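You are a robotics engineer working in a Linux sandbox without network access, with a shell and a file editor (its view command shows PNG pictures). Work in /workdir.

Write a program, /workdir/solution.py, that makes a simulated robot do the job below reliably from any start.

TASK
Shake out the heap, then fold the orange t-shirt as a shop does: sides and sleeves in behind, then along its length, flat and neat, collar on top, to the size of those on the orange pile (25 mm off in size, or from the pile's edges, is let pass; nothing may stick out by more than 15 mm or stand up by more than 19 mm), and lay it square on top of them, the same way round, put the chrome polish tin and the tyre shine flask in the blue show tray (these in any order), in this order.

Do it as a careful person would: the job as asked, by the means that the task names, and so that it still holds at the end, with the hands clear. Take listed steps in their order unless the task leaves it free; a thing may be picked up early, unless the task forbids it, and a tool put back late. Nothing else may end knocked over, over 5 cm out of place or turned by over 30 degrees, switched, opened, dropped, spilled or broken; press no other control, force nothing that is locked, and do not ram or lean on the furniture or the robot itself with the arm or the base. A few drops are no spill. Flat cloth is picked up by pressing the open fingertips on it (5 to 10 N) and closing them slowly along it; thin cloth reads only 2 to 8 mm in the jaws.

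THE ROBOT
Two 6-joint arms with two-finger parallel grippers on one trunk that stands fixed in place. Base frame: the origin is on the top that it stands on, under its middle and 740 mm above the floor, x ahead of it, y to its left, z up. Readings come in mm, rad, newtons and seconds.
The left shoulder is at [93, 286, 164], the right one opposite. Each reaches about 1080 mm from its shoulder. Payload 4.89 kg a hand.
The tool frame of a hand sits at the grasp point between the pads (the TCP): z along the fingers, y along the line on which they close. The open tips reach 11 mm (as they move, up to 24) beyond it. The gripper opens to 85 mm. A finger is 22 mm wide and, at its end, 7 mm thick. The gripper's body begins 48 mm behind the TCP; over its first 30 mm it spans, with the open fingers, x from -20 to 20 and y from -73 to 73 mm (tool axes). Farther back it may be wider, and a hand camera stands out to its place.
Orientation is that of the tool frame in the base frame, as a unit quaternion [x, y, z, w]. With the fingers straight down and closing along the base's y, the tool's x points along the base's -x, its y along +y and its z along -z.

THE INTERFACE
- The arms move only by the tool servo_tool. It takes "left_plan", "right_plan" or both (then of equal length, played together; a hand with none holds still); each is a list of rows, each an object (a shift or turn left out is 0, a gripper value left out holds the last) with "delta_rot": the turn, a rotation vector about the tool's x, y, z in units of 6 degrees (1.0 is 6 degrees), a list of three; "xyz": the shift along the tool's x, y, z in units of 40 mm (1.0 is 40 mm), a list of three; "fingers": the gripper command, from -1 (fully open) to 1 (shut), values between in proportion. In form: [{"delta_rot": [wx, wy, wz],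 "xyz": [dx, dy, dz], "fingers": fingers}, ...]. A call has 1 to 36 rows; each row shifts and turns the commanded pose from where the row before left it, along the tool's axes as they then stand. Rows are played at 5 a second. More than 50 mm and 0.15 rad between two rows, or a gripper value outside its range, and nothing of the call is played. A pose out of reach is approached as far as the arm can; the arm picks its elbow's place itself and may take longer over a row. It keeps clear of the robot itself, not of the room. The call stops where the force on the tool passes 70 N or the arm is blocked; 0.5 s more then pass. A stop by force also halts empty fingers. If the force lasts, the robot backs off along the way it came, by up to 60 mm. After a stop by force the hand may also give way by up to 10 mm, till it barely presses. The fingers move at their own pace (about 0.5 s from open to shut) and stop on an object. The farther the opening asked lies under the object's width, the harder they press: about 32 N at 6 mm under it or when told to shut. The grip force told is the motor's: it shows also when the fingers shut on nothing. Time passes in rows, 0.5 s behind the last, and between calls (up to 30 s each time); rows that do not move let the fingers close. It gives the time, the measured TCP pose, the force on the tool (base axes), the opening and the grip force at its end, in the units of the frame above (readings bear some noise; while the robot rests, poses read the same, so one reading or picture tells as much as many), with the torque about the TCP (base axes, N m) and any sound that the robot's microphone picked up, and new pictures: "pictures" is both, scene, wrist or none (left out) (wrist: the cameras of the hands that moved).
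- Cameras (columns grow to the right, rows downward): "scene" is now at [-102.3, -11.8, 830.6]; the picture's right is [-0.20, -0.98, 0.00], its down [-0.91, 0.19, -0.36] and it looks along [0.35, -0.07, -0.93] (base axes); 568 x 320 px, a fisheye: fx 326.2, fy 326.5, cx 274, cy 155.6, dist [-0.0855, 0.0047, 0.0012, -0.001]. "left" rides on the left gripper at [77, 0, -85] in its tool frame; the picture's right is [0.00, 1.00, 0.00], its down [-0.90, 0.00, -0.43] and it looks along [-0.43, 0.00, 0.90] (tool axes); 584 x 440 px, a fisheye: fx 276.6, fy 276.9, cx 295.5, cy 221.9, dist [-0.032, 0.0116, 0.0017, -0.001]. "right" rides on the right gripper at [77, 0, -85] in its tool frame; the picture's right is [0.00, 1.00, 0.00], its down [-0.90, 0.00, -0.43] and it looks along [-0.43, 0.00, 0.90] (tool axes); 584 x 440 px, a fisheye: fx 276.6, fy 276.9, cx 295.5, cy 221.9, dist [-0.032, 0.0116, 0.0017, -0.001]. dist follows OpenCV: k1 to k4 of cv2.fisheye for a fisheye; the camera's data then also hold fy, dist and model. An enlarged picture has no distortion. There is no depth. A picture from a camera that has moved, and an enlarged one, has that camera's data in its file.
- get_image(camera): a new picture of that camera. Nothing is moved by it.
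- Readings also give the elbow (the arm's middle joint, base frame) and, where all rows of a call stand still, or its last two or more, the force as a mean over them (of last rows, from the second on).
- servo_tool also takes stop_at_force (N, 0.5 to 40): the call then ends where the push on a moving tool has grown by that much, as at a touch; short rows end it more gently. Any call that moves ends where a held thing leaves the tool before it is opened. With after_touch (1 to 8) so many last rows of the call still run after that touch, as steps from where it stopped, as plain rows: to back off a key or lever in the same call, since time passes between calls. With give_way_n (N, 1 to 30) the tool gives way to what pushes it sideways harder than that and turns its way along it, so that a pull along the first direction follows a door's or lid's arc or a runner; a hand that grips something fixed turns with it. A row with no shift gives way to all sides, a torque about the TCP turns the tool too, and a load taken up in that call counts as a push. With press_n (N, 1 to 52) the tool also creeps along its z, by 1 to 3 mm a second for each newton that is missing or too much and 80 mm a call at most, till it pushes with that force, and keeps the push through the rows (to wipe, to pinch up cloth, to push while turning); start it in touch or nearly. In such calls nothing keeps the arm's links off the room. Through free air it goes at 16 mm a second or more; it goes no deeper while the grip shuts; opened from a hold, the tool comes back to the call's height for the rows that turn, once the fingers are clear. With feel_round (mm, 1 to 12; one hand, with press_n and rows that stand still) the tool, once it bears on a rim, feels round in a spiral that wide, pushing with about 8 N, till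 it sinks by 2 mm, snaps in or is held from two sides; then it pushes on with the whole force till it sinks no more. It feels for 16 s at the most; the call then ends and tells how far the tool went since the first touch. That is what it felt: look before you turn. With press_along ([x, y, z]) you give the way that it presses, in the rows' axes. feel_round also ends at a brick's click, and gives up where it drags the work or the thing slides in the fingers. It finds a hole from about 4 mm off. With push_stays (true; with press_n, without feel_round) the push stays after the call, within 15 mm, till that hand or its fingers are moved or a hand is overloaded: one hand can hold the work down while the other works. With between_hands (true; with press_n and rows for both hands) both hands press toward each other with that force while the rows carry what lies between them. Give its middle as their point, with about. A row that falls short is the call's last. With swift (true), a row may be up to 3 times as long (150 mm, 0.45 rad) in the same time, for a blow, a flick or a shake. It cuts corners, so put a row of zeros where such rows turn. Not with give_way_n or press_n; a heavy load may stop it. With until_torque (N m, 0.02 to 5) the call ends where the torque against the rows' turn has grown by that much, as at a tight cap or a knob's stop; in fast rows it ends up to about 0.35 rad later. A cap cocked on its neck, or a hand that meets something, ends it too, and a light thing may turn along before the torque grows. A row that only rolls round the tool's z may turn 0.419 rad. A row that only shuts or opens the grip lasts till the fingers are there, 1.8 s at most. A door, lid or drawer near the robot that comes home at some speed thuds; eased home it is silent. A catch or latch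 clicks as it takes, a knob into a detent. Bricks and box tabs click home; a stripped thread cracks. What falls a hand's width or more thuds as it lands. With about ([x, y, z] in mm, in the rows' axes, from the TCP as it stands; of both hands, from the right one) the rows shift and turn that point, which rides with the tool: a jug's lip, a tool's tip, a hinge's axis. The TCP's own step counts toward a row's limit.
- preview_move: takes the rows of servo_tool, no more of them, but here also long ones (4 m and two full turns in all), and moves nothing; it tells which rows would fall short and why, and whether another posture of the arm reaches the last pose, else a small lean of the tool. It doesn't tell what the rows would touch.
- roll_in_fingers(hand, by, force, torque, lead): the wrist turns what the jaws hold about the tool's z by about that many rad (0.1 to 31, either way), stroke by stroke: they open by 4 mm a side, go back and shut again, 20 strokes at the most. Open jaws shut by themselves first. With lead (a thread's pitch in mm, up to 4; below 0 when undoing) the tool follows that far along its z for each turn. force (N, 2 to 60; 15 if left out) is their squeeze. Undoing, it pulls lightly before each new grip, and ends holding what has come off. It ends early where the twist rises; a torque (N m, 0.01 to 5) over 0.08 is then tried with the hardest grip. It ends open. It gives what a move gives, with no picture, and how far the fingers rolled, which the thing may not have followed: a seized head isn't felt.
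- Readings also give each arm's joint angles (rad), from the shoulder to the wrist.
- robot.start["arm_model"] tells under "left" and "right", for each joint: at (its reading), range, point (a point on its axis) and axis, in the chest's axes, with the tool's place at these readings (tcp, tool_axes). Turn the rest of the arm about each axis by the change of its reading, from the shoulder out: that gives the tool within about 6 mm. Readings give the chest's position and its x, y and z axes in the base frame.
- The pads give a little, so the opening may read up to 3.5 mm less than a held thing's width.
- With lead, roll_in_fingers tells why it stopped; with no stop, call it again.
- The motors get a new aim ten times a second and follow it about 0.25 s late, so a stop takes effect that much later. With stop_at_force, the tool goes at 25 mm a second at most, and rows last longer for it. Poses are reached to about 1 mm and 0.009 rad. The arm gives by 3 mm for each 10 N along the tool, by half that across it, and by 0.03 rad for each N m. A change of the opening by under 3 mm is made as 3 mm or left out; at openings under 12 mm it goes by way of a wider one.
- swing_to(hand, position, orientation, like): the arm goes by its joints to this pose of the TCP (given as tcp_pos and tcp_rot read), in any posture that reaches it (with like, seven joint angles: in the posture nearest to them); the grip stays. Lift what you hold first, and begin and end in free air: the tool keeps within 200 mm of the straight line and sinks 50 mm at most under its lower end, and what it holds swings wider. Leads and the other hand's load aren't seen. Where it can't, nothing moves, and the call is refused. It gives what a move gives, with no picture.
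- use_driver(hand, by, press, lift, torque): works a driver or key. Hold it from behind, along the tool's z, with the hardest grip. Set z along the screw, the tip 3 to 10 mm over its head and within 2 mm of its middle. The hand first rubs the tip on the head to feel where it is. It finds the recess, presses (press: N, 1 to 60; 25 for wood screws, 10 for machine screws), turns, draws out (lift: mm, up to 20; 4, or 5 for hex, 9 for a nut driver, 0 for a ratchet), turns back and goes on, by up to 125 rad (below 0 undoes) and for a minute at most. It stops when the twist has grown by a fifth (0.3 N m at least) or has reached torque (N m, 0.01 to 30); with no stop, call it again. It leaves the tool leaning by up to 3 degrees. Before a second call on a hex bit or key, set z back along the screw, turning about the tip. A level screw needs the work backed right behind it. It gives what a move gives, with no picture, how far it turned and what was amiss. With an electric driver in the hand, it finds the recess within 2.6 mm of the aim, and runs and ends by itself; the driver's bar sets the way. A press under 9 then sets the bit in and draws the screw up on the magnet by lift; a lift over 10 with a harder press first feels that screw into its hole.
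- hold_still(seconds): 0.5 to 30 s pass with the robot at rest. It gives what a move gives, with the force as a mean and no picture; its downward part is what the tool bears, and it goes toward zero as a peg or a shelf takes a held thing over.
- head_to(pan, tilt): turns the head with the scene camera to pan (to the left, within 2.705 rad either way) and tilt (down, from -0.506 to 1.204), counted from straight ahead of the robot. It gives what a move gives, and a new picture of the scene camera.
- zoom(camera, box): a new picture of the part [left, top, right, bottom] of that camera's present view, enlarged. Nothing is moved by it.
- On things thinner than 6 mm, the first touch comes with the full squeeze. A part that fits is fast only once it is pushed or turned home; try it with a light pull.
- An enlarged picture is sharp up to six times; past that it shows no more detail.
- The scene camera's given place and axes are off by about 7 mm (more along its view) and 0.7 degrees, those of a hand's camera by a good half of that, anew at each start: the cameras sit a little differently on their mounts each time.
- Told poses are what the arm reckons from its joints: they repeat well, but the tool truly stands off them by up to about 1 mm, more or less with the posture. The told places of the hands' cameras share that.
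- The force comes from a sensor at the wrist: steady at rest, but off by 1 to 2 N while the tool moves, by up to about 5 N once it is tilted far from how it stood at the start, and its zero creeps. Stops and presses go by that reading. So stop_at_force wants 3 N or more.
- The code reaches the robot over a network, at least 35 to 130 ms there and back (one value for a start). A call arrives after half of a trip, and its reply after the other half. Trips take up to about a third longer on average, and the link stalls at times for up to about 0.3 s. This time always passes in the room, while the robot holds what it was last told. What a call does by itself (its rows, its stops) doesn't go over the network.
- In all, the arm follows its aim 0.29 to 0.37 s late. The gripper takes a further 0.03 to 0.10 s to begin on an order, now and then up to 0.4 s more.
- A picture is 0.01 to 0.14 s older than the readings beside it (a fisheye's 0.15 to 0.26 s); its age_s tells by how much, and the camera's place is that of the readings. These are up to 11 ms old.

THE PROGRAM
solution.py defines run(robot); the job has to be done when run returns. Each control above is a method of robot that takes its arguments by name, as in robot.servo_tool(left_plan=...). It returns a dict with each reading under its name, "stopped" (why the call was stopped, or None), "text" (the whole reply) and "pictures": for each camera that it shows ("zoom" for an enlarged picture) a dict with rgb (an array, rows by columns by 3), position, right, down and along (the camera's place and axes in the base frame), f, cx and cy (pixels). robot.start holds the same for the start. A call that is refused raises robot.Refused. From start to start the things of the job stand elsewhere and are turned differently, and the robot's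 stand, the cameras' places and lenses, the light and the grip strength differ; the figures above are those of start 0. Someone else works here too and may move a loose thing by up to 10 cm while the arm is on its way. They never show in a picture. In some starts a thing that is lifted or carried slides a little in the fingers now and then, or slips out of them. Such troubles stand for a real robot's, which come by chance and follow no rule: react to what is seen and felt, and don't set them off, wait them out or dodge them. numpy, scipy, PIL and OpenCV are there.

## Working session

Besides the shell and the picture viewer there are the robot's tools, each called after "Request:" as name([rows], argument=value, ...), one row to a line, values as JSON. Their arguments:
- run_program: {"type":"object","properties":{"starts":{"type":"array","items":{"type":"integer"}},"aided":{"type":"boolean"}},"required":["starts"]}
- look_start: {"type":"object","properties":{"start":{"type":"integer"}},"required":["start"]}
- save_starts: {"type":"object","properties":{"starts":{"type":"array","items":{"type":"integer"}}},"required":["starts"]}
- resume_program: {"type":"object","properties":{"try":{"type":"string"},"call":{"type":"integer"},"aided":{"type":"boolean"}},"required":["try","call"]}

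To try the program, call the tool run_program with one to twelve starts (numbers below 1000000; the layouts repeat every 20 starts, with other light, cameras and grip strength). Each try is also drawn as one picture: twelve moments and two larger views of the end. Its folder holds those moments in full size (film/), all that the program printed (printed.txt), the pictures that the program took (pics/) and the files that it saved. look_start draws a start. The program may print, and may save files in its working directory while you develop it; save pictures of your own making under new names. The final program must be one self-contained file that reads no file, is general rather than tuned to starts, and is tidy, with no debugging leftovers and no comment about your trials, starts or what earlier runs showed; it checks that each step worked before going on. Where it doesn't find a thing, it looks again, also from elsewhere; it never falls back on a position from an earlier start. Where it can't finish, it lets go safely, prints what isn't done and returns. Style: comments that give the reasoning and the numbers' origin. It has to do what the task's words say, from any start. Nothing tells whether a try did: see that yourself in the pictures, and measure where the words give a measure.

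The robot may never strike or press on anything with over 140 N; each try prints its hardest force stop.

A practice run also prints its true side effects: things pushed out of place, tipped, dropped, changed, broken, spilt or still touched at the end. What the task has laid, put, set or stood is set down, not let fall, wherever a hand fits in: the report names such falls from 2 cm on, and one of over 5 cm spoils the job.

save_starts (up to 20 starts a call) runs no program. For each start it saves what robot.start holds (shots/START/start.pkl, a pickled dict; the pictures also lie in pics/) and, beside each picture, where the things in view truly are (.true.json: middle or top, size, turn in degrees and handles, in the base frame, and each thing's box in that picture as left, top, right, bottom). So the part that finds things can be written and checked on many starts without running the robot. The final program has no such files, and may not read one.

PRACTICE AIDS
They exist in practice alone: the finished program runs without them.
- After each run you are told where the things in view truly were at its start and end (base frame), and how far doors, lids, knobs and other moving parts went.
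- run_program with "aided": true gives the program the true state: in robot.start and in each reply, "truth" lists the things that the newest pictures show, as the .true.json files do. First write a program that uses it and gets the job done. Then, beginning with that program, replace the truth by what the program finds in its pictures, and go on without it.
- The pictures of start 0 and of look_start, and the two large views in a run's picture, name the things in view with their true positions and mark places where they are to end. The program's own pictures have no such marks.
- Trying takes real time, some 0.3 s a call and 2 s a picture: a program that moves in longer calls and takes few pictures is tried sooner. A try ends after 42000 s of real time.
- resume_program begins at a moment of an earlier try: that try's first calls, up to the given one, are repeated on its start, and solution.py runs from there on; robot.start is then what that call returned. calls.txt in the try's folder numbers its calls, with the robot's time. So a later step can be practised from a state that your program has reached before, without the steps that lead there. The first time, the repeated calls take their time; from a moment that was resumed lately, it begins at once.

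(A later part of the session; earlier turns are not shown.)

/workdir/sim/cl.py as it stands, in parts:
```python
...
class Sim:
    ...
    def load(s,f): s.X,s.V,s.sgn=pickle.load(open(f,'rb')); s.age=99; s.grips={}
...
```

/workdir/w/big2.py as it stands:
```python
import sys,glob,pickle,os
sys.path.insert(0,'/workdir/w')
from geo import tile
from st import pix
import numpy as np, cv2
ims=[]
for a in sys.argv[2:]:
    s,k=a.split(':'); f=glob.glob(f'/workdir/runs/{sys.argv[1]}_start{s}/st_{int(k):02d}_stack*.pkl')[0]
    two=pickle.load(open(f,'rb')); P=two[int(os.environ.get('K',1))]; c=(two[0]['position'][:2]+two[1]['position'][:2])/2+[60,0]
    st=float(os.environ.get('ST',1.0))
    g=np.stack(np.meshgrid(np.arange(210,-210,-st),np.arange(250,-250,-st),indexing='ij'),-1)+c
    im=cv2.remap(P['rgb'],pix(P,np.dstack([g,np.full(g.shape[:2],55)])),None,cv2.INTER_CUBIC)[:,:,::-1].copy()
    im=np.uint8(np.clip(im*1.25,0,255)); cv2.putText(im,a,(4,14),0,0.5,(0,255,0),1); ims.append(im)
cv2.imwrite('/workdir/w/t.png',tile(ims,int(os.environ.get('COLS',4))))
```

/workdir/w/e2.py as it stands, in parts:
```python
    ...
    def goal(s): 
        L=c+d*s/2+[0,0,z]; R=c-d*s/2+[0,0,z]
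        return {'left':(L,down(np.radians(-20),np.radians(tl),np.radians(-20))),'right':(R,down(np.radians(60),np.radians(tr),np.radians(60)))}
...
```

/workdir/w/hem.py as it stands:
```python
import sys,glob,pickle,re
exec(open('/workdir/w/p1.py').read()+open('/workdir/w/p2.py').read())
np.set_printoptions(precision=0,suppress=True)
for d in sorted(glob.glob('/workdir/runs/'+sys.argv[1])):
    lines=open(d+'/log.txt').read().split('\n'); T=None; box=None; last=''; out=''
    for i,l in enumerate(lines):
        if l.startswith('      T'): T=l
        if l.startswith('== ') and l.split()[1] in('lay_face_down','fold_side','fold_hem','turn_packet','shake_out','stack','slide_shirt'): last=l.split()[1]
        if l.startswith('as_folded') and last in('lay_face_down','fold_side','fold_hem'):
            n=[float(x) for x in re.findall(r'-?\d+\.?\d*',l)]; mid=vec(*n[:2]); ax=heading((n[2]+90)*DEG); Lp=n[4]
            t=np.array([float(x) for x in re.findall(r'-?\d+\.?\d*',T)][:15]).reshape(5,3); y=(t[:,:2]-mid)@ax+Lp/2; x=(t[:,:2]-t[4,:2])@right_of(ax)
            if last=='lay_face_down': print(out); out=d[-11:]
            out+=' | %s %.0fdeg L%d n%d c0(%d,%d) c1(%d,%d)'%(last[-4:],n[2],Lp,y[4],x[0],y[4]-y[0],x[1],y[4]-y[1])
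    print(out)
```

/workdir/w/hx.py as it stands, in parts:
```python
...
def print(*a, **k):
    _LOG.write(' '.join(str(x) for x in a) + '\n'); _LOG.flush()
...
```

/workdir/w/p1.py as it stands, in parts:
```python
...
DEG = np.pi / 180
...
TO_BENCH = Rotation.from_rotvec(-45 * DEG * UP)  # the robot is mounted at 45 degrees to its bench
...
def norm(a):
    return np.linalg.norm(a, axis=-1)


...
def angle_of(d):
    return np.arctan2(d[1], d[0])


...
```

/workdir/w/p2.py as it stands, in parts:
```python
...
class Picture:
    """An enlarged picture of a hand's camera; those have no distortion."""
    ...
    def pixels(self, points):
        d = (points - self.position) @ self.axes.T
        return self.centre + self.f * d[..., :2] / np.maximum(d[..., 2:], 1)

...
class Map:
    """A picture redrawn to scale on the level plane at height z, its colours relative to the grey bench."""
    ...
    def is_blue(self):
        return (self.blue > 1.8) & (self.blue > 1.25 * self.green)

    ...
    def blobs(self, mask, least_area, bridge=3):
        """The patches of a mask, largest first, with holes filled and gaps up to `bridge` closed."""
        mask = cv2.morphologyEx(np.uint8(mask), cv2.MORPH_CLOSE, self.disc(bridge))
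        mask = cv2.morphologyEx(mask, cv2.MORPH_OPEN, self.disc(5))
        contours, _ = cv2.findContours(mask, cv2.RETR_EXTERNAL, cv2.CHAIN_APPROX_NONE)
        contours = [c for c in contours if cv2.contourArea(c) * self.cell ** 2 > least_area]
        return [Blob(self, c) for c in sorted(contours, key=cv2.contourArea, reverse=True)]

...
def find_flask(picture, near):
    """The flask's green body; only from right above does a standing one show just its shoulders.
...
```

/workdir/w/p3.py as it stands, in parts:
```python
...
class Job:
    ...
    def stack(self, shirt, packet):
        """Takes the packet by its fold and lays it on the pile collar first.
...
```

View /workdir/runs/026_start49/film.png

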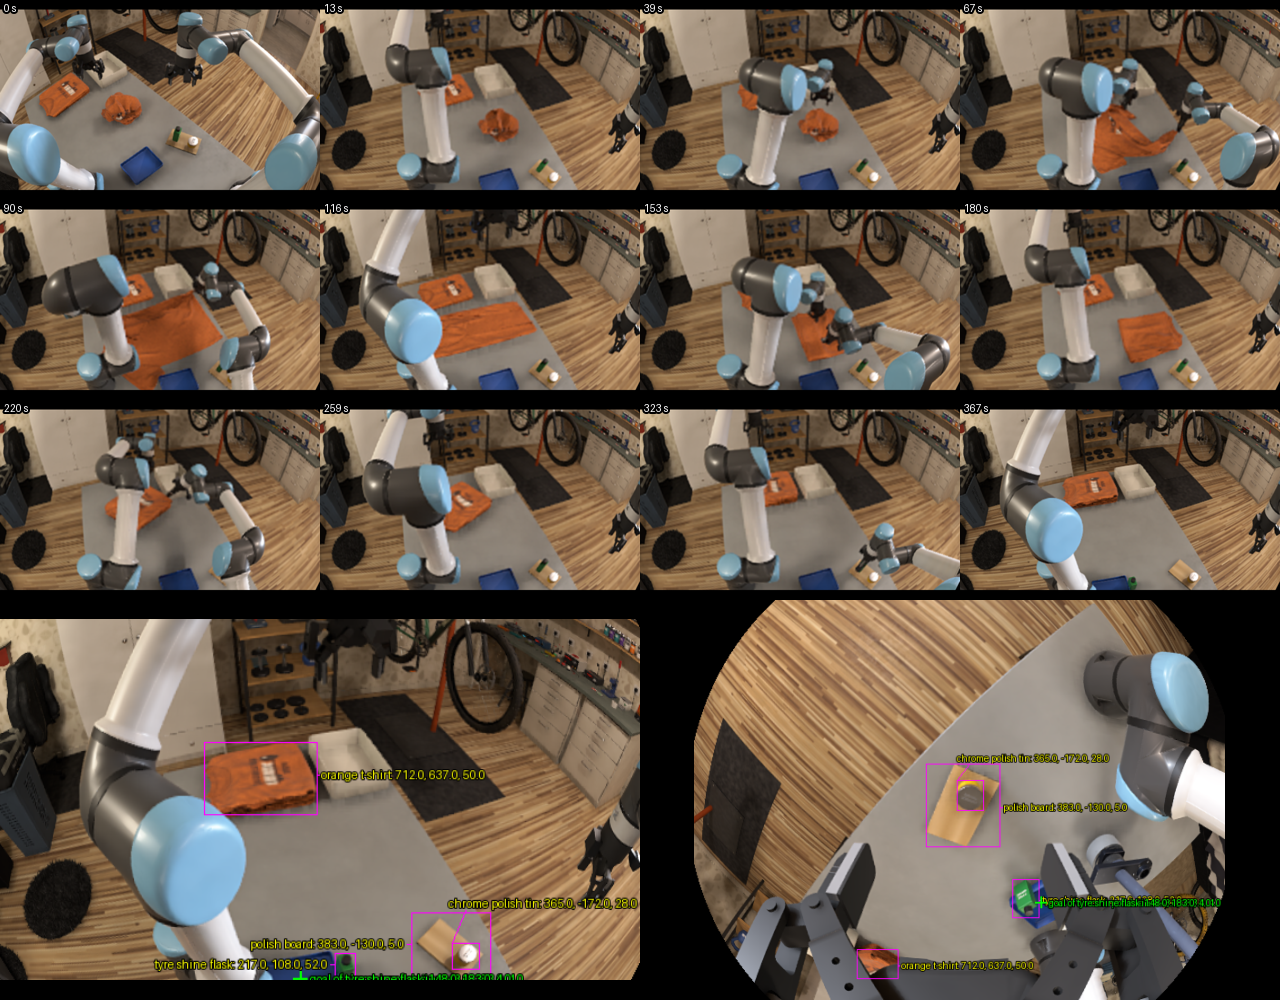

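```bash
cd /workdir && python3 - <<'E'
import pickle
exec(open('w/p1.py').read())
np.set_printoptions(precision=0,suppress=True)
log=pickle.load(open('runs/026_start49/log.pkl','rb'))
for n,name,_,o in log[163:186]:
    print(n,name,o.get('time_s'),[(t['name'][:9],TO_BENCH.apply(t['centre']),t.get('yaw')) for t in o.get('truth') or [] if 'centre' in t and t['name'][:4] in('blue','tyre')])
print(log[176][3]['text']); print(log[177][3]['text'][:900])
E
cat runs/026_start49/printed.txt; ls runs/026_start49/pics | tail -22; uptime
```

```text
164 servo_tool 311.1 [('tyre shin', array([ 220., -346.,   62.]), -23.0), ('blue show', array([ 226., -111.,   15.]), 42.0)]
165 hold_still 312.3 [('tyre shin', array([ 220., -346.,   62.]), -23.0), ('blue show', array([ 226., -111.,   15.]), 42.0)]
166 zoom None [('tyre shin', array([ 220., -346.,   62.]), -23.0), ('blue show', array([ 226., -111.,   15.]), 42.0)]
167 servo_tool 314.0 [('tyre shin', array([ 220., -346.,   62.]), -23.0), ('blue show', array([ 226., -111.,   15.]), 42.0)]
168 hold_still 315.1 [('tyre shin', array([ 220., -346.,   62.]), -23.0), ('blue show', array([ 226., -111.,   15.]), 42.0)]
169 zoom None [('tyre shin', array([ 220., -346.,   62.]), -23.0), ('blue show', array([ 226., -111.,   15.]), 42.0)]
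170 servo_tool 316.5 [('tyre shin', array([ 220., -346.,   62.]), -23.0), ('blue show', array([ 226., -111.,   15.]), 42.0)]
171 hold_still 317.6 [('tyre shin', array([ 220., -346.,   62.]), -23.0), ('blue show', array([ 226., -111.,   15.]), 42.0)]
172 zoom None [('tyre shin', array([ 220., -346.,   62.]), -23.0), ('blue show', array([ 226., -111.,   15.]), 42.0)]
173 servo_tool 319.3 [('tyre shin', array([ 220., -346.,   62.]), -23.0), ('blue show', array([ 226., -111.,   15.]), 42.0)]
174 servo_tool 322.8 [('tyre shin', array([ 220., -346.,   62.]), -23.0), ('blue show', array([ 226., -111.,   15.]), 42.0)]
175 servo_tool 324.4 [('tyre shin', array([ 221., -349.,   65.]), -23.0), ('blue show', array([ 226., -111.,   15.]), 42.0)]
176 servo_tool 327.6 [('tyre shin', array([230., -76.,  78.]), 42.0), ('blue show', array([234.,  25.,  15.]), 39.0)]
177 servo_tool 329.8 [('tyre shin', array([231., -76.,  52.]), 42.0), ('blue show', array([234.,  25.,  15.]), 39.0)]
178 servo_tool 331.2 [('tyre shin', array([230., -77.,  52.]), 42.0), ('blue show', array([234.,  25.,  15.]), 39.0)]
179 servo_tool 332.8 [('tyre shin', array([230., -77.,  52.]), 42.0), ('blue show', array([234.,  25.,  15.]), 39.0)]
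180 hold_still 333.9 [('tyre shin', array([230., -77.,  52.]), 42.0), ('blue show', array([234.,  25.,  15.]), 39.0)]
181 zoom None [('tyre shin', array([230., -77.,  52.]), 42.0), ('blue show', array([234.,  25.,  15.]), 39.0)]
182 servo_tool 335.4 [('tyre shin', array([230., -77.,  52.]), 42.0), ('blue show', array([234.,  25.,  15.]), 39.0)]
183 hold_still 336.5 [('tyre shin', array([230., -77.,  52.]), 42.0), ('blue show', array([234.,  25.,  15.]), 39.0)]
184 zoom None [('tyre shin', array([230., -77.,  52.]), 42.0), ('blue show', array([234.,  25.,  15.]), 39.0)]
185 servo_tool 338.4 [('tyre shin', array([230., -77.,  52.]), 42.0)]
186 hold_still 339.5 [('tyre shin', array([230., -77.,  52.]), 42.0)]
time_s: 329.8
left_tcp_pos: [688.3, 691.6, 450.5]
left_tcp_rot: [-0.383, 0.924, 0.0, 0.001]
left_contact_force: [0.3, 0.1, 0.2]
left_moment: [-0.04, 0.05, 0.02]
left_grip_width: 85.2
left_gripper_force: 0.1
left_joint angles: [-0.606, 0.525, 0.0, 0.621, 1.148, 1.571, 0.182]
left_elbow: [239.1, 536.1, 532.0]
right_tcp_pos: [215.5, 109.9, 95.1]
right_tcp_rot: [0.914, -0.406, -0.001, 0.0]
right_contact_force: [0.4, -0.1, 0.8]
right_moment: [0.07, 0.04, -0.01]
right_grip_width: 44.0
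right_gripper_force: 19.3
right_joint angles: [1.038, 0.29, 0.0, 1.922, 2.211, 1.569, -1.265]
right_elbow: [114.9, -312.0, 571.2]
right joints allow a turn about the tool's z of: [4.189, -1.745]
chest position: [-0.2, 0.1, 164.0]
chest axes: [[1.0, 0.0, 0.0], [0.0, 1.0, 0.0], [0.0, 0.0, 1.0]]
head pan, tilt: [0.48, 0.757]
stopped in row 5 (right hand): the force on the tool changed by as much as was asked; the commanded pose now lies on the row's line, as far along as the tool got
time_s: 331.2
left_tcp_pos: [688.3, 691.6, 450.5]
left_tcp_rot: [-0.383, 0.924, 0.0, 0.001]
left_contact_force: [0.3, 0.0, 0.3]
left_mean force: [0.32, 0.11, 0.17]
left_moment: [-0.03, 0.05, 0.01]
left_grip_width: 85.2
left_gripper_force: 0.1
left_joint angles: [-0.606, 0.525, 0.0, 0.621, 1.148, 1.571, 0.182]
left_elbow: [239.1, 536.1, 532.0]
right_tcp_pos: [215.4, 109.9, 90.4]
right_tcp_rot: [0.914, -0.406, -0.001, 0.0]
right_contact_force: [0.1, 0.4, 0.8]
right_mean force: [0.21, 0.31, 0.79]
right_moment: [-0.06, 0.0, 0.01]
right_grip_width: 64.4
right_gripper_force: 0.0
right_joint angles: [1.04, 0.297, 0.0, 1.927, 2.224, 1.569, -1.265]
right_elbow: [117.2, -308.9, 570.9]
right joints allow a turn about the tool's z of: [4.189, -1.745]
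chest position: [-0.2, 0.1, 164.0]
chest axes: [[1.0, 0.0, 0.0], [0.0, 1.0, 0.0], [0.0, 0.0, 1.0]]
head pan, tilt: [0.48, 0.757]
shake_out lay_diagonal lay_face_down fold_side fold_hem turn_packet turn_packet stack pat pat pat =None
203_zoom.json
203_zoom.png
213_zoom.json
213_zoom.png
216_zoom.json
216_zoom.png
219_zoom.json
219_zoom.png
223_zoom.json
223_zoom.png
226_zoom.json
226_zoom.png
229_zoom.json
229_zoom.png
232_zoom.json
232_zoom.png
235_zoom.json
235_zoom.png
238_zoom.json
238_zoom.png
242_zoom.json
242_zoom.png
 15:12:18 up  9:41,  0 users,  load average: 0.13, 0.03, 0.01
```

```bash
cd /workdir && for s in 49 44 56 57 63; do echo "--- $s"; grep -E "^shift|truth (folded|white)|find_pile Box|slide_pile" runs/026_start$s/log.txt | cut -c1-150; done; python3 - <<'E'
import json,glob
exec(open('/workdir/w/p1.py').read())
for n in (9,49):
  for f in glob.glob(f'/workdir/shots/{n}/pics/*.true.json'):
    d=json.load(open(f)); d=d if isinstance(d,list) else d.get('things',d)
    print(n,[(t['name'],TO_BENCH.apply(t['centre']).round(),t.get('yaw')) for t in d if 'tub' in t['name'] or 'folded' in t['name']])
E
```

```text
--- 49
  -> find_pile Box([958.9   3.6] 6.7deg 286x372)
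  -> find_pile Box([958.5   3.6] 6.7deg 286x372)
shift [-4.5 -5.5 -2. ] edges -498.0 331.5 things_end 292 lane 544 flask_end 265 Box([958.5   3.6] 6.7deg 286x372)
   truth folded orange t-shirt Box([958.8   4.2] 7.0deg 286x372) max u 1123
  -> find_pile Box([958.2   3.6] 6.9deg 286x372)
== slide_pile (Box([778.9 -42.2] 21.7deg 286x372)) min 62.8
  -> find_pile Box([774.8 -50.7] 27.0deg 286x372)
== slide_pile (Box([958.5   3.6] 6.7deg 286x372)) min 97.7
  -> find_pile Box([956.9 -34.3] -2.4deg 286x372)
shift [-4.5 -5.5 -2. ] edges -498.0 331.5 things_end 292 lane 549 flask_end 265 Box([958.5   3.6] 6.7deg 286x372)
   truth folded orange t-shirt Box([955.3 -34.6] -4.0deg 286x372) max u 1111
   truth white washing tub Box([ 944.7 -369.1] -1.0deg 290x220) max u 1092
--- 44
  -> find_pile Box([970.6   9.7] -1.9deg 286x372)
  -> find_pile Box([970.7  10.1] -2.0deg 286x372)
shift [3.5 5.  2. ] edges -499.5 324.0 things_end 286 lane 554 flask_end 217 Box([970.7  10.1] -2.0deg 286x372)
   truth white washing tub Box([ 990.7 -365.6] 0.0deg 290x220) max u 1136
   truth folded orange t-shirt Box([969.4   9.2] -2.0deg 286x372) max u 1119
  -> find_pile Box([970.8  10.2] -1.9deg 286x372)
== slide_pile (Box([739.9 -33.3] 23.2deg 286x372)) min 69.8
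  -> find_pile Box([739.9 -47.6] 33.2deg 286x372)
== slide_pile (Box([970.7  10.1] -2.0deg 286x372)) min 103.2
  -> find_pile Box([968.8   6.8] -2.2deg 286x372)
shift [3.5 5.  2. ] edges -499.5 324.0 things_end 286 lane 553 flask_end 217 Box([970.7  10.1] -2.0deg 286x372)
   truth white washing tub Box([ 990.7 -365.6] 0.0deg 290x220) max u 1136
   truth folded orange t-shirt Box([965.9  -2.8] -5.0deg 286x372) max u 1125
--- 56
  -> find_pile Box([862.9 -10.1] 4.5deg 286x372)
  -> find_pile Box([864.3 -10. ] 4.3deg 286x372)
shift [-13.   -3.5   8. ] edges -498.0 327.0 things_end 260 lane 484 flask_end 191 Box([864.3 -10. ] 4.3deg 286x372)
   truth folded orange t-shirt Box([866.2  -9.2] 4.0deg 286x372) max u 1022
  -> find_pile Box([864.2 -10.4] 4.5deg 286x372)
== slide_pile (Box([757.1 -35.7] 22.1deg 286x372)) min 62.1
  -> find_pile Box([751.5 -41.6] 26.1deg 286x372)
== slide_pile (Box([864.3 -10. ] 4.3deg 286x372)) min 92.6
  -> find_pile Box([855.9 -19. ] 6.8deg 286x372)
shift [-13.   -3.5   8. ] edges -498.0 327.0 things_end 260 lane 476 flask_end 191 Box([864.3 -10. ] 4.3deg 286x372)
   truth folded orange t-shirt Box([859.1 -24.7] 2.0deg 286x372) max u 1009
   truth white washing tub Box([ 926.3 -363.5] 2.0deg 290x220) max u 1075
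--- 57
  -> find_pile Box([815.2 -23.8] -5.9deg 286x372)
  -> find_pile Box([814.7 -23.8] -5.9deg 286x372)
shift [-7.  -3.5 -4. ] edges -498.0 330.0 things_end 243 lane 448 flask_end 150 Box([814.7 -23.8] -5.9deg 286x372)
   truth folded orange t-shirt Box([815.3 -23.3] -6.0deg 286x372) max u 977
  -> find_pile Box([814.5 -23.6] -6.0deg 286x372)
== slide_pile (Box([720.7 -38.7] 24.3deg 286x372)) min 68.3
  -> find_pile Box([701.  -37.1] 22.3deg 286x372)
== slide_pile (Box([814.7 -23.8] -5.9deg 286x372)) min 104.4
  -> find_pile Box([821.4 -27.6] -5.1deg 286x372)
shift [-7.  -3.5 -4. ] edges -498.0 330.0 things_end 243 lane 453 flask_end 150 Box([814.7 -23.8] -5.9deg 286x372)
   truth folded orange t-shirt Box([812.5 -31.8] -4.0deg 286x372) max u 968
   truth white washing tub Box([ 894.5 -350. ] 0.0deg 290x220) max u 1039
--- 63
  -> find_pile Box([941.   69.6] -1.4deg 286x372)
  -> find_pile Box([940.7  69.1] -1.2deg 286x372)
shift [-5. -3.  2.] edges -399.0 424.5 things_end 334 lane 564 flask_end 249 Box([940.7  69.1] -1.2deg 286x372)
   truth folded orange t-shirt Box([941.2  70. ] -1.0deg 286x372) max u 1087
  -> find_pile Box([940.9  69.5] -1.2deg 286x372)
== slide_pile (Box([793.5  41.5] 22.7deg 286x372)) min 70.7
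  -> find_pile Box([789.9  38.6] 26.8deg 286x372)
== slide_pile (Box([776.5  31.9] 26.8deg 286x372)) min 71.0
  -> find_pile Box([775.7  25.9] 29.0deg 286x372)
== slide_pile (Box([940.7  69.1] -1.2deg 286x372)) min 106.7
  -> find_pile Box([940.4  64.2] -0.3deg 286x372)
shift [-5. -3.  2.] edges -399.0 424.5 things_end 334 lane 566 flask_end 249 Box([940.7  69.1] -1.2deg 286x372)
   truth folded orange t-shirt Box([937.6  53.7] 0.0deg 286x372) max u 1081
   truth white washing tub Box([1002.  -275.1] 0.0deg 290x220) max u 1147
9 []
9 []
9 []
49 []
49 []
49 []
```

```bash
cd /workdir && ls runs/026_start49/pics/*.png | tail -14 | tr '\n' ' '; python3 - <<'E'
import cv2,numpy as np,glob
fs=sorted(glob.glob('/workdir/runs/026_start49/pics/*.png'))[-10:]
ims=[cv2.resize(cv2.imread(f),(380,380)) for f in fs]
cv2.imwrite('/workdir/w/t.png',np.vstack([np.hstack(ims[:5]),np.hstack(ims[5:])]))
E
python3 w/hm.py 026 44:13 49:12 56:13 57:13 63:13 >/dev/null 2>&1 && true; cp w/t.png w/t1.png; python3 - <<'E'
import cv2,numpy as np,glob
fs=sorted(glob.glob('/workdir/runs/026_start49/pics/*.png'))[-10:]
ims=[cv2.resize(cv2.imread(f),(380,380)) for f in fs]
cv2.imwrite('/workdir/w/t2.png',np.vstack([np.hstack(ims[:5]),np.hstack(ims[5:])]))
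E
COLS=6 ST=1.5625 python3 w/big2.py 026 44:13 49:12 56:13 57:13 63:13; python3 -c "
import cv2,numpy as np
a,b=cv2.imread('w/t.png'),cv2.imread('w/t1.png'); w=min(a.shape[1],b.shape[1]); cv2.imwrite('w/t.png',np.vstack([a[:,:w],b[:,:w]]))"
```

```text
runs/026_start49/pics/194_zoom.png runs/026_start49/pics/197_zoom.png runs/026_start49/pics/200_zoom.png runs/026_start49/pics/203_zoom.png runs/026_start49/pics/213_zoom.png runs/026_start49/pics/216_zoom.png runs/026_start49/pics/219_zoom.png runs/026_start49/pics/223_zoom.png runs/026_start49/pics/226_zoom.png runs/026_start49/pics/229_zoom.png runs/026_start49/pics/232_zoom.png runs/026_start49/pics/235_zoom.png runs/026_start49/pics/238_zoom.png runs/026_start49/pics/242_zoom.png 
```

View /workdir/w/t2.png

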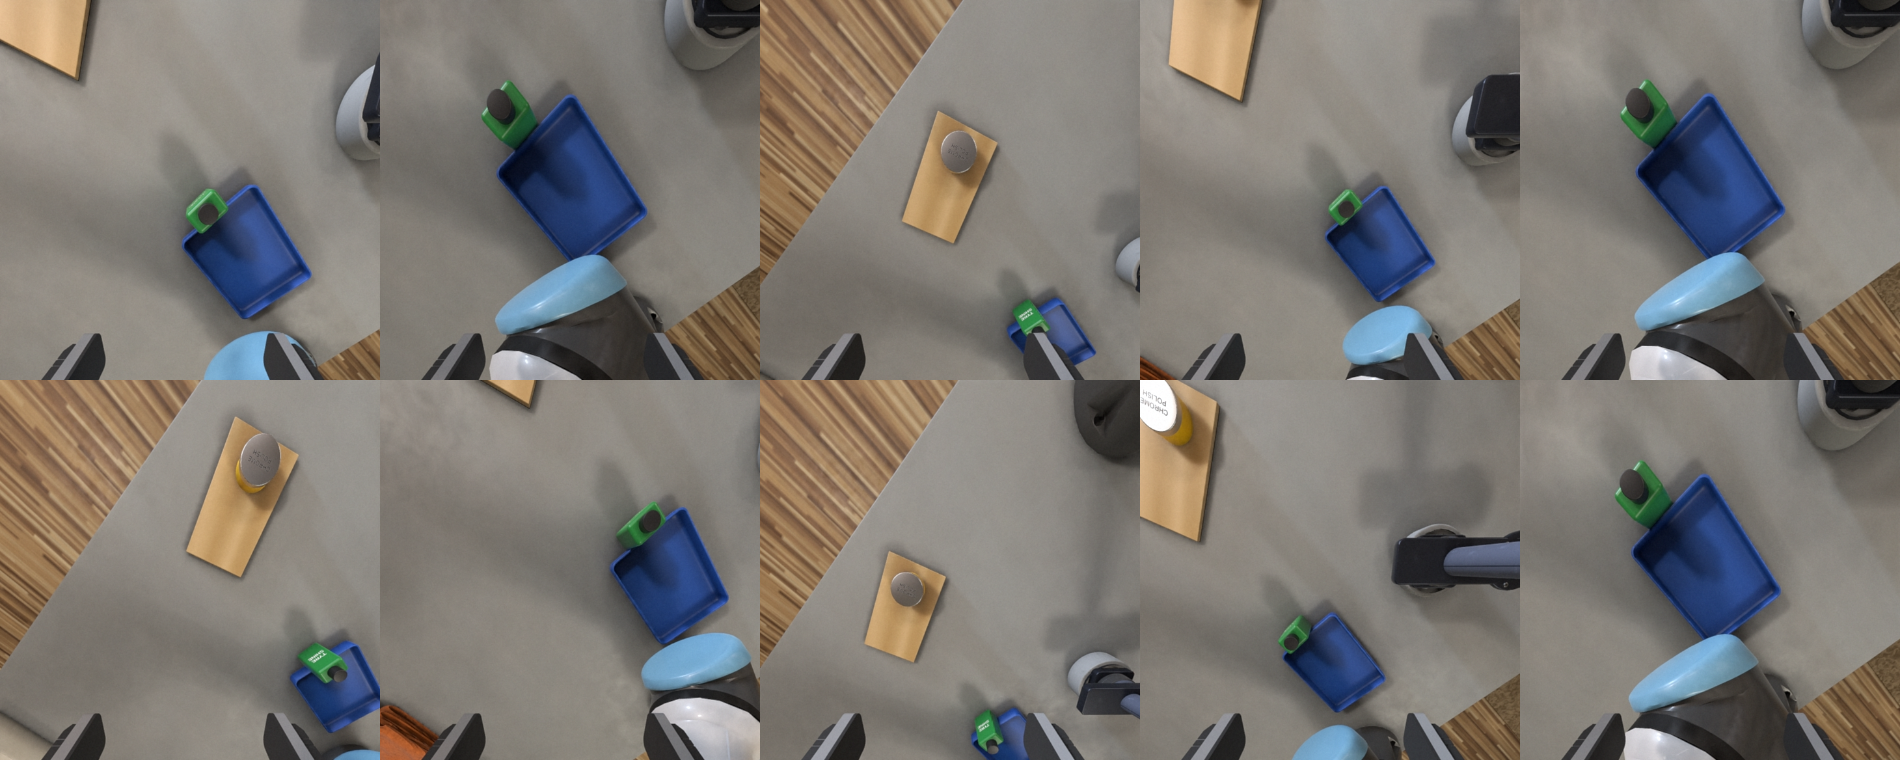

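View /workdir/w/t.png

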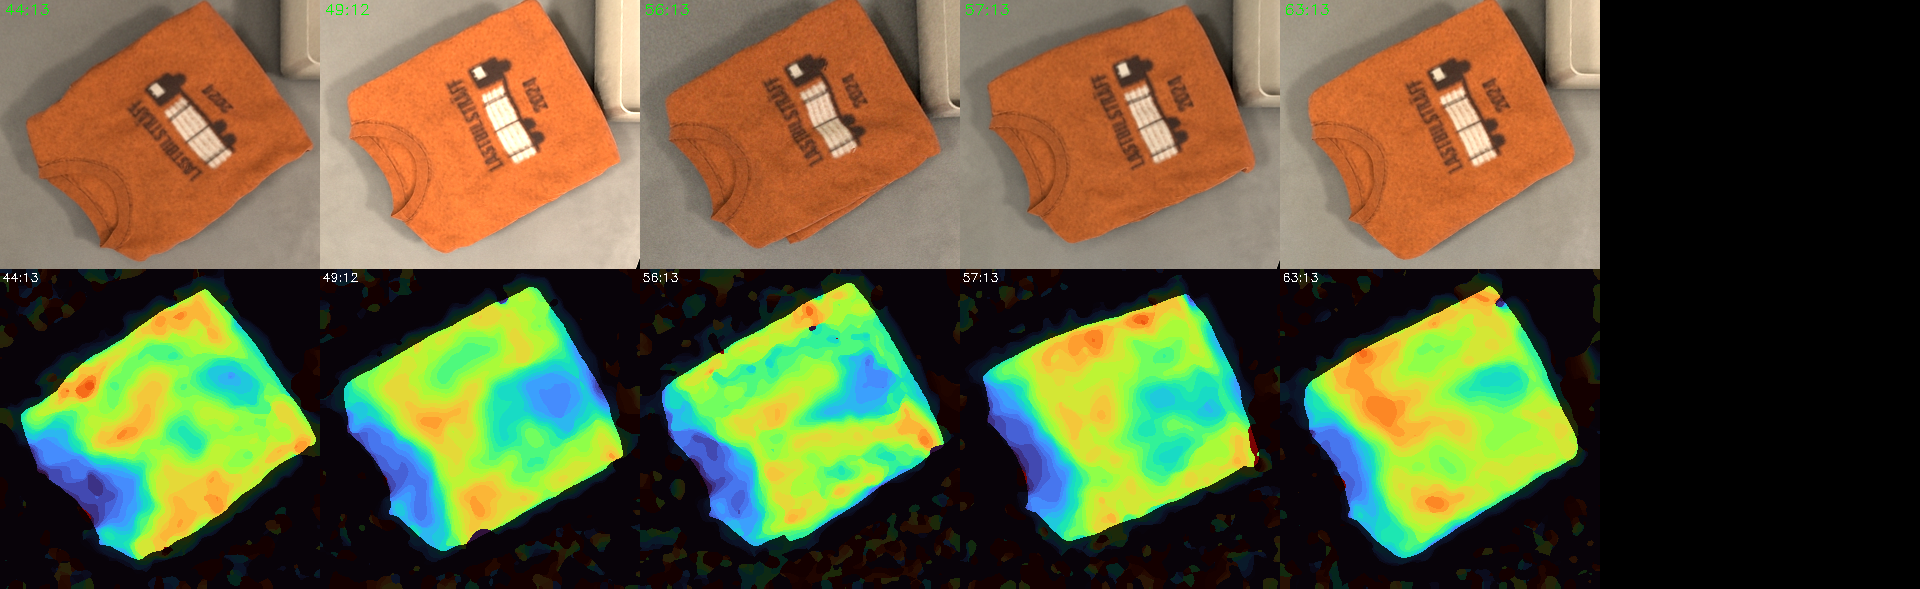

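```bash
cd /workdir && python3 w/hem.py '026_*' | grep .; python3 - <<'E'
import pickle,glob,re
exec(open('w/p1.py').read())
np.set_printoptions(precision=0,suppress=True)
log=pickle.load(open('runs/026_start56/log.pkl','rb'))
for n,name,_,o in log[::-1]:
    t=[t for t in o.get('truth') or [] if t['name']=='orange t-shirt']
    if t: print(t[0]); break
for d in sorted(glob.glob('runs/01[4-9]_*')+glob.glob('runs/02*')):
    try: ls=open(d+'/log.txt').read().split('\n')
    except: continue
    ret=False; goal=None
    for l in ls:
        num=lambda: np.array([float(x) for x in re.findall(r'-?\d+\.?\d*',l)][:3])
        if l.startswith('== return_pile'): ret=True
        if l.startswith('== stack'): ret=False
        if l.startswith('== slide_pile'): goal=num()
        if l.startswith('  -> find_pile'):
            if goal is not None and ret: print(d[5:],'from',cur-goal,'dir %.0f'%(angle_of(goal[:2]-cur[:2])/DEG-(cur[2]+goal[2])/2),'err',num()-goal)
            cur=num(); goal=None
E
```

```text
026_start44 | down 3deg L681 n654 c0(8,662) c1(-271,639) | side -0deg L680 n655 c0(43,654) c1(-52,643) | _hem -12deg L364 n338 c0(44,33) c1(-54,39)
026_start49 | down 5deg L685 n657 c0(-14,657) c1(-272,645) | side -1deg L677 n657 c0(53,648) c1(-68,659) | _hem 2deg L356 n338 c0(55,37) c1(-35,16)
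026_start56 | down 6deg L684 n658 c0(-20,653) c1(-275,647) | side -1deg L677 n657 c0(41,645) c1(-65,665) | _hem 5deg L352 n332 c0(47,40) c1(-48,12)
026_start57 | down 7deg L682 n654 c0(-14,659) c1(-289,639) | side 3deg L680 n657 c0(42,652) c1(-50,653) | _hem 5deg L358 n336 c0(29,30) c1(-44,29)
026_start60 | down 4deg L684 n655 c0(-37,641) c1(-285,634) | side -0deg L680 n658 c0(7,636) c1(-55,646) | _hem 4deg L365 n339 c0(31,57) c1(-31,38)
026_start63 | down 5deg L667 n639 c0(-35,655) c1(-273,639) | side -2deg L663 n639 c0(34,647) c1(-58,668) | _hem 0deg L349 n330 c0(86,42) c1(-63,4)
{'name': 'orange t-shirt', 'centre': [635.0, 580.0, 50.0], 'corners': [[592.0, 809.0, 35.0], [421.0, 591.0, 40.0], [670.0, 374.0, 51.0], [846.0, 591.0, 57.0]], 'top_z': 72.0, 'own_corners': [[497.0, 602.0, 45.0], [574.0, 717.0, 44.0], [594.0, 642.0, 44.0], [590.0, 627.0, 53.0]], 'lies_open': 0.31, 'neck': [499.0, 711.0, 41.0]}
014_start0 from [-136.  -22.   24.] dir -3 err [-9. -4. -1.]
014_start1 from [-141.  -46.    2.] dir 3 err [-4. -5.  1.]
014_start18 from [-152.    0.   40.] dir -4 err [-7. -1.  9.]
014_start3 from [-142.  -27.   26.] dir -1 err [11.  6.  4.]
014_start7 from [-118.  -27.    7.] dir 5 err [-1. -8.  1.]
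014_start9 from [-179.  -40.    6.] dir 3 err [-8. -9. -1.]
015_start22 from [-163.  -15.   37.] dir -4 err [ 1. -2.  3.]
015_start25 from [-144.  -25.   35.] dir -7 err [ 9. 21. 11.]
015_start25 from [ 9. 21. 11.] dir -119 err [ 5. 27.  5.]
015_start28 from [-139.  -55.   24.] dir 8 err [-15. -21.   0.]
015_start28 from [-15. -21.   0.] dir 53 err [-10. -18.  -2.]
015_start31 from [-148.   -8.   17.] dir -4 err [-18.  -2.  -2.]
015_start31 from [-18.  -2.  -2.] dir 9 err [-13.  -2.  -2.]
015_start32 from [-148.  -10.   35.] dir -5 err [-7. -1.  6.]
019_start40 from [-114.  -28.   26.] dir 1 err [-6. -5. -3.]
019_start41 from [-149.  -40.    3.] dir 0 err [-1. -5. -2.]
019_start41 from [-142.  -48.    0.] dir 5 err [-3. 13.  2.]
019_start42 from [-157.  -18.   36.] dir -2 err [-5. -4.  3.]
019_start42 from [-157.  -20.   34.] dir -0 err [-3. -1. -1.]
019_start47 from [-144.  -21.   10.] dir -1 err [6. 3. 0.]
019_start48 from [-146.  -41.   23.] dir 2 err [ -5. -16.  -6.]
019_start48 from [-135.  -46.   20.] dir 7 err [-2. -2. -3.]
023_start44 from [-226.  -54.   33.] dir -1 err [-2. -2. -1.]
023_start46 from [-195.  -42.   28.] dir -1 err [  0. -12.  -1.]
023_start50 from [-119.  -16.   30.] dir -1 err [-34.  17.  13.]
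023_start50 from [-34.  17.  13.] dir -26 err [-1. 10.  5.]
023_start50 from [-109.  -28.   31.] dir 5 err [  3. -20.   5.]
023_start56 from [-129.  -36.   24.] dir -1 err [-5. 15.  5.]
023_start60 from [-111.  -30.   26.] dir 3 err [ -5. -20.  -3.]
023_start63 from [-147.  -24.   24.] dir -1 err [-8.  0. -7.]
024_start44 from [-222.  -52.   33.] dir -1 err [ -3. -40.  -4.]
024_start46 from [-200.  -45.   29.] dir -1 err [ -4. -11.   1.]
024_start50 from [-120.  -13.   30.] dir -2 err [ -3. -22.   1.]
024_start56 from [-128.  -38.   24.] dir -0 err [ -5. -18.   1.]
024_start60 from [-113.  -31.   26.] dir 3 err [-15. -28.  -0.]
024_start60 from [-15. -28.  -0.] dir 62 err [ -5. -25.  -3.]
024_start63 from [-147.  -28.   28.] dir -2 err [ 9. 14.  3.]
025_start44 from [-222.  -50.   33.] dir -2 err [ 2. -4. -4.]
025_start46 from [-199.  -47.   29.] dir -1 err [ -7. -12.  -2.]
025_start50 from [-112.  -14.   28.] dir -1 err [ -7. -13.   4.]
025_start56 from [-114.  -31.   22.] dir -0 err [-5.  6.  4.]
025_start60 from [-106.  -27.   25.] dir 2 err [-1. -7. -2.]
025_start63 from [-156.  -42.   31.] dir 1 err [-2. -7.  0.]
026_start44 from [-231.  -58.   35.] dir -2 err [-2. -3. -0.]
026_start49 from [-184.  -54.   20.] dir -0 err [ -2. -38.  -9.]
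026_start56 from [-113.  -32.   22.] dir 0 err [-8. -9.  2.]
026_start57 from [-114.  -13.   28.] dir -2 err [ 7. -4.  1.]
026_start63 from [-165.  -43.   30.] dir 1 err [-0. -5.  1.]
```

```bash
cd /workdir && cat w/pk.py; python3 w/pk.py '026_*/v_*fold_hem*'
```

```text
import glob,cv2,numpy as np,sys,re
ims=[]
for f in sorted(glob.glob('/workdir/runs/'+sys.argv[1])):
    im=cv2.imread(f); g=np.argwhere((im[:,:,1]==255)&(im[:,:,0]==0)); c=(g.min(0)+g.max(0))//2
    if np.ptp(g,axis=0).max()>320: continue
    im=cv2.copyMakeBorder(im,300,300,300,300,0)
    im=cv2.resize(im[c[0]+300-112:c[0]+300+112,c[1]+300-140:c[1]+300+140],None,fx=1.4,fy=1.4); cv2.putText(im,f[23:31],(4,14),0,0.5,(0,255,0),1); ims.append(im)
ims+=[0*ims[0]]*(-len(ims)%4)
cv2.imwrite('/workdir/w/t.png',np.vstack([np.hstack(ims[i:i+4]) for i in range(0,len(ims),4)]))
```

View /workdir/w/t.png

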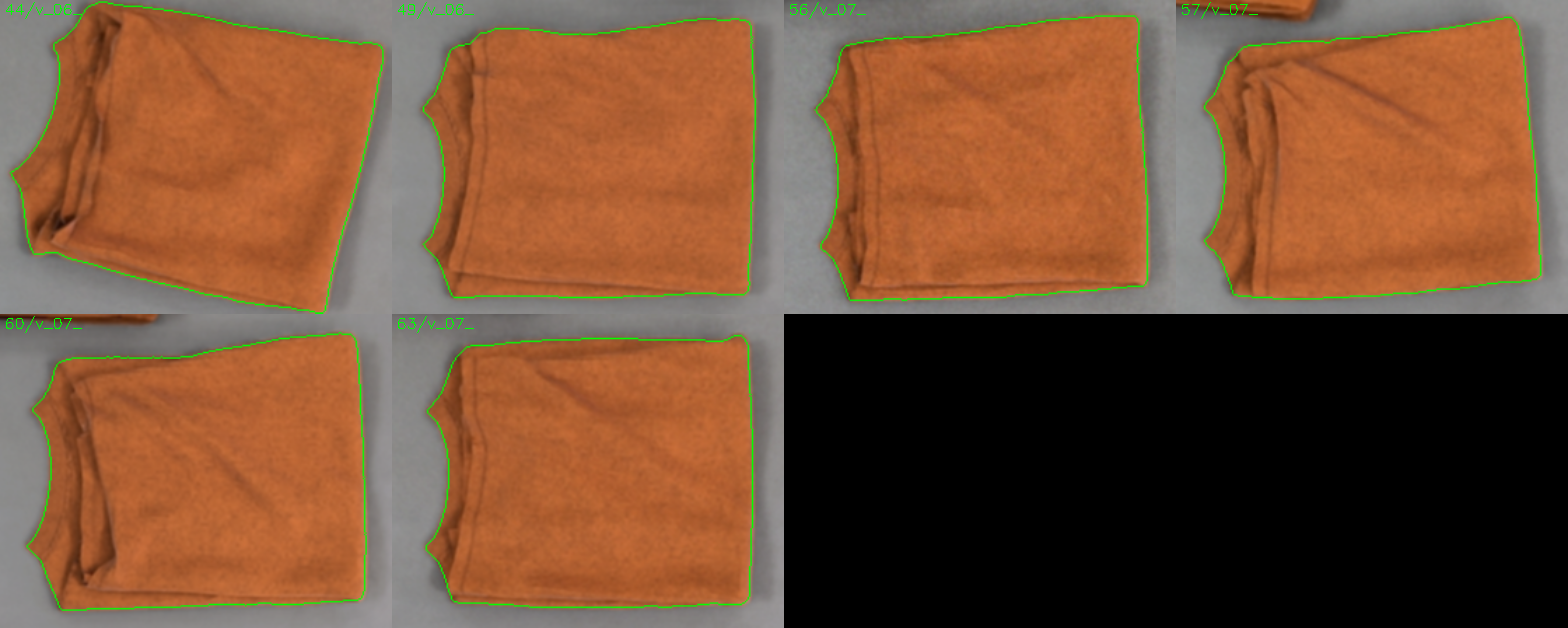

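```bash
cd /workdir && python3 - <<'E'
import pickle,glob,re
exec(open('w/p1.py').read())
np.set_printoptions(precision=0,suppress=True)
for d in sorted(glob.glob('runs/01[0-9]_*')+glob.glob('runs/02*')):
    try: ls=open(d+'/log.txt').read().split('\n')
    except: continue
    out=[]; on=False
    for l in ls:
        if l.startswith('== put_in_tray'): on=True; out.append('|')
        if on and ('stopped' in l or 'Looking' in l or 'stand_up' in l):
            m=re.search(r'R \[(.*?)\].* w([\d.]+)',l); out.append('z%s/w%s%s'%(m[1].split()[2],m[2],' LOST' if 'left the' in l else '') if m else l[:40])
    if on and not d.startswith(('runs/020','runs/021')): print(d[5:],*out)
E
```

```text
010_start16 | z47.5/w44.1 |
010_start6 | z47.3/w44.0 |
010_start7 | z45.8/w44.1 | z12.6/w51.1
011_start0 | z46.9/w44.0 | z13.8/w51.2
011_start16 | z47.2/w44.1 |
011_start17 | z45./w44.0 | z13./w50.8
011_start18 | z47.3/w44.0 | z13.2/w51.2
011_start3 | z47.6/w44.0 | z14.2/w50.8
011_start6 | z47.4/w44.0 | z106.4/w85.0 !!! TROUBLE g a move was stopped: stoppe
012_start0 | z46.3/w44.0 | z12.1/w51.2
012_start1 | z47.5/w43.9 | z14.1/w50.4
012_start17 | z46.4/w44.0 | z11.7/w50.8
012_start18 | z47.5/w44.0 | z13.2/w50.8
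012_start6 | z48.3/w44.0 | z13.2/w50.8
013_start1 | z47.4/w44.5 | z13.6/w50.4
013_start10 | z47./w44.1 | z13.9/w50.7
013_start16 | z46.8/w44.1 | z12.6/w50.7
013_start3 | z47.9/w44.0 | z13.4/w50.8
013_start7 | z45.6/w44.1 | z12.9/w50.7
013_start9 | z45.4/w44.1 | z12.2/w50.4
014_start0 | | z13.7/w51.2
014_start1 | z98./w38.5 LOST Once more, since a move was stopped: sto z47.4/w44.7 | z14.6/w51.2
014_start18 | z46.6/w44.0 | z13.9/w50.8
014_start3 | z46.6/w44.0 | z13.6/w50.8
014_start7 | z46.4/w44.1 | z14./w50.7
014_start9 | z46.4/w44.1 | z12.9/w50.4
015_start22 | z45.1/w44.2 | z13.3/w50.9
015_start25 | z46.9/w43.9 | z13.2/w50.4
015_start28 | z97.6/w39.1 LOST Once more, since a move was stopped: sto z45.4/w44.1 | z15.7/w51.3
015_start31 | z46.4/w44.0 | z12.7/w50.8
015_start32 | z49.7/w44.1 | z13.6/w51.2
019_start41 | z70.8/w85.0 z67.3/w85.0 z65.2/w85.0
019_start42 | z50.9/w44.0 | z13.4/w50.8
019_start48 | z46.8/w44.0 | z13.7/w51.1
023_start44 | z48.9/w44.1 | z14.6/w50.8
023_start46 | z47.3/w43.9 | z13.7/w50.9
023_start50 | z47.3/w44.0 | z14./w50.5
023_start56 | z47./w44.0 | z13.2/w50.8
023_start60 | z47.1/w44.2 | z13.6/w51.2
023_start63 | z46./w43.9 | z12.8/w50.8
024_start44 | z47.6/w44.1 | z13.1/w50.8
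024_start46 | z46.6/w44.4 | z14.8/w51.1
024_start50 | z47.7/w44.0 | z13.3/w50.5
024_start56 | z45.8/w44.0 | z13.4/w50.8
024_start60 | z48.1/w44.2 | z14.3/w51.2
024_start63 | z46.3/w43.9 | z13.7/w50.8
025_start44 | z52./w44.1 | z13.4/w50.8
025_start46 | z51.8/w43.9 | z13./w50.9
025_start50 | z47.4/w44.0 | z13.5/w50.8
025_start56 | z46.2/w44.0 | z13./w50.8
025_start60 | z47.3/w44.2 | z13.7/w51.2
025_start63 | z46.1/w43.9 | z14.4/w51.3
026_start44 | z45.5/w44.1 | z13.8/w50.8
026_start49 | z73.2/w44.0
026_start56 | z46.3/w44.0 | z12.3/w50.8
026_start57 | z46.2/w43.9 | z12.4/w50.9
026_start63 | z46.8/w43.9 | z15.1/w50.8
```

```bash
cd /workdir && python3 - <<'E'
import pickle,glob,re,json
exec(open('w/p1.py').read()+open('w/p2.py').read())
np.set_printoptions(precision=2,suppress=True)
def load(f):
    j=json.load(open(f[:-3]+'json')); j['rgb']=cv2.imread(f)[:,:,::-1].copy(); return Picture(j,np.zeros(3))
seen=set()
for d in sorted(glob.glob('runs/01[4-9]_*')+glob.glob('runs/02*'))[::-1]:
    s=d.split('start')[1]
    if s in seen: continue
    fs=sorted(glob.glob(d+'/pics/*zoom.png'))
    res=[]
    for f in fs[:3]+fs[-9:]:
        P=load(f)
        if P.axes[2][2]>-0.8 or P.position[0]<50: continue
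        m=Map(P,30,(0,-350),(400,200)); b=m.blobs(m.is_blue(),1.2e4,9)
        if b:
            k=b[0].mask&m.is_blue(); r=(m.blue/m.green)[k]; res.append(np.r_[np.percentile(r,[2,10,50]),np.percentile(m.rgb[...,1][k],[50,98])])
    if res: seen.add(s); print(d[5:],len(res),np.min(res,0)[:3],np.max(res,0)[3:])
P=load('runs/026_start49/pics/216_zoom.png'); m=Map(P,30,(0,-350),(450,250)); k=(m.blue>1.3)&(m.rgb[...,1]>0.9); print(np.percentile((m.blue/m.green)[k],[2,50,98]),np.percentile(m.blue[k],[2,50,98]))
E
```

```text
026_start63 11 [1.53 1.65 1.79] [0.58 0.8 ]
026_start60 7 [1.62 1.86 1.97] [0.54 0.75]
026_start57 10 [1.53 1.66 1.85] [0.61 0.73]
026_start56 11 [1.5  1.55 1.73] [0.62 0.78]
026_start49 9 [1.27 1.29 1.9 ] [0.55 1.41]
026_start44 8 [1.53 1.61 1.74] [0.55 0.74]
025_start50 11 [1.52 1.55 1.79] [0.6  0.78]
025_start46 8 [1.5  1.55 1.74] [0.53 0.76]
021_start48 10 [1.51 1.59 1.85] [0.55 0.72]
021_start47 10 [1.5  1.54 1.82] [0.53 0.82]
021_start43 10 [1.5  1.69 1.85] [0.56 0.82]
021_start42 10 [1.51 1.64 1.84] [0.54 0.7 ]
021_start41 9 [1.51 1.61 1.84] [0.54 0.82]
021_start40 9 [1.5  1.59 1.85] [0.54 0.73]
018_start37 4 [1.61 1.86 1.95] [0.54 0.71]
[1.15 1.24 1.33] [1.43 1.73 2.  ]
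```

```bash
cd /workdir && cat w/v20.py; ls w/v2*; python3 - <<'E'
import pickle,glob,re,json
exec(open('w/p1.py').read()+open('w/p2.py').read())
def load(f):
    j=json.load(open(f[:-3]+'json')); j['rgb']=cv2.imread(f)[:,:,::-1].copy(); return Picture(j,np.zeros(3))
ims=[]
for d in sorted(glob.glob('runs/021*')):
    best=None
    for f in sorted(glob.glob(d+'/pics/*zoom.png')):
        P=load(f)
        if P.position[2]>300: continue
        b=find_flask(P,P.position[:2])
        if b and b.length>56 and norm(b.middle-P.position[:2])<12: best=P,b
    if best:
        P,b=best; z=22 if b.width>29 else 36
        g=np.stack(np.meshgrid(np.arange(-40,40,.2),np.arange(70,-60,-.2)),-1); pl=b.middle+g[...,:1]*b.across+g[...,1:]*b.axis
        im=cv2.remap(P.rgb,P.pixels(np.dstack([pl,np.full(pl.shape[:2],z)])).astype(np.float32),None,cv2.INTER_CUBIC)[:,:,::-1].copy()
        for y in range(0,650,50): cv2.line(im,(0,y),(60,y),(0,0,255),1)
        ims.append(im)
cv2.imwrite('w/t.png',np.hstack(ims[:4]))
E
```

```text
VARIANTS = {40: dict(PUSH=0), 41: dict(PUSH=150), 42: dict(PUSH=180), 43: dict(PUSH=120), 47: dict(PUSH=60), 48: dict(PUSH=20)}
def MAIN(robot):
    job = Job(robot); job.survey(); job.withdraw(above(job.pile.middle))
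    f = job.locate(find_flask, job.board.middle, 170); d = heading(PUSH * DEG); yaw = wrap(PUSH * DEG, np.pi)
    job.arms.move({R: [Pose(f.middle - 55 * d, z, yaw, gap=0) for z in (170, 88)] + [Pose(f.middle + 40 * d, z, yaw, gap=0) for z in (88, 170)]}, 30)
    snap(robot, 'toppled'); report(job)
    try: job.put_flask_in_tray(); job.put_tin_in_tray()
    except Trouble as e: NOTES.append(str(e))
    job.put_down(); job.withdraw(OVERVIEWS[0])
@around('locate')
def _(f, self, find, near, z):
    def g(picture, spot):
        r = find(picture, spot); print('   found', show(r))
        if find is find_flask: SNAP[0] += 1; cv2.imwrite('f_%02d.png' % SNAP[0], picture.rgb[:, :, ::-1])
        return r
    return f(self, g, near, z)
w/v20.py
w/v22.py
w/v24.py
w/v25.py
w/v26.py
```

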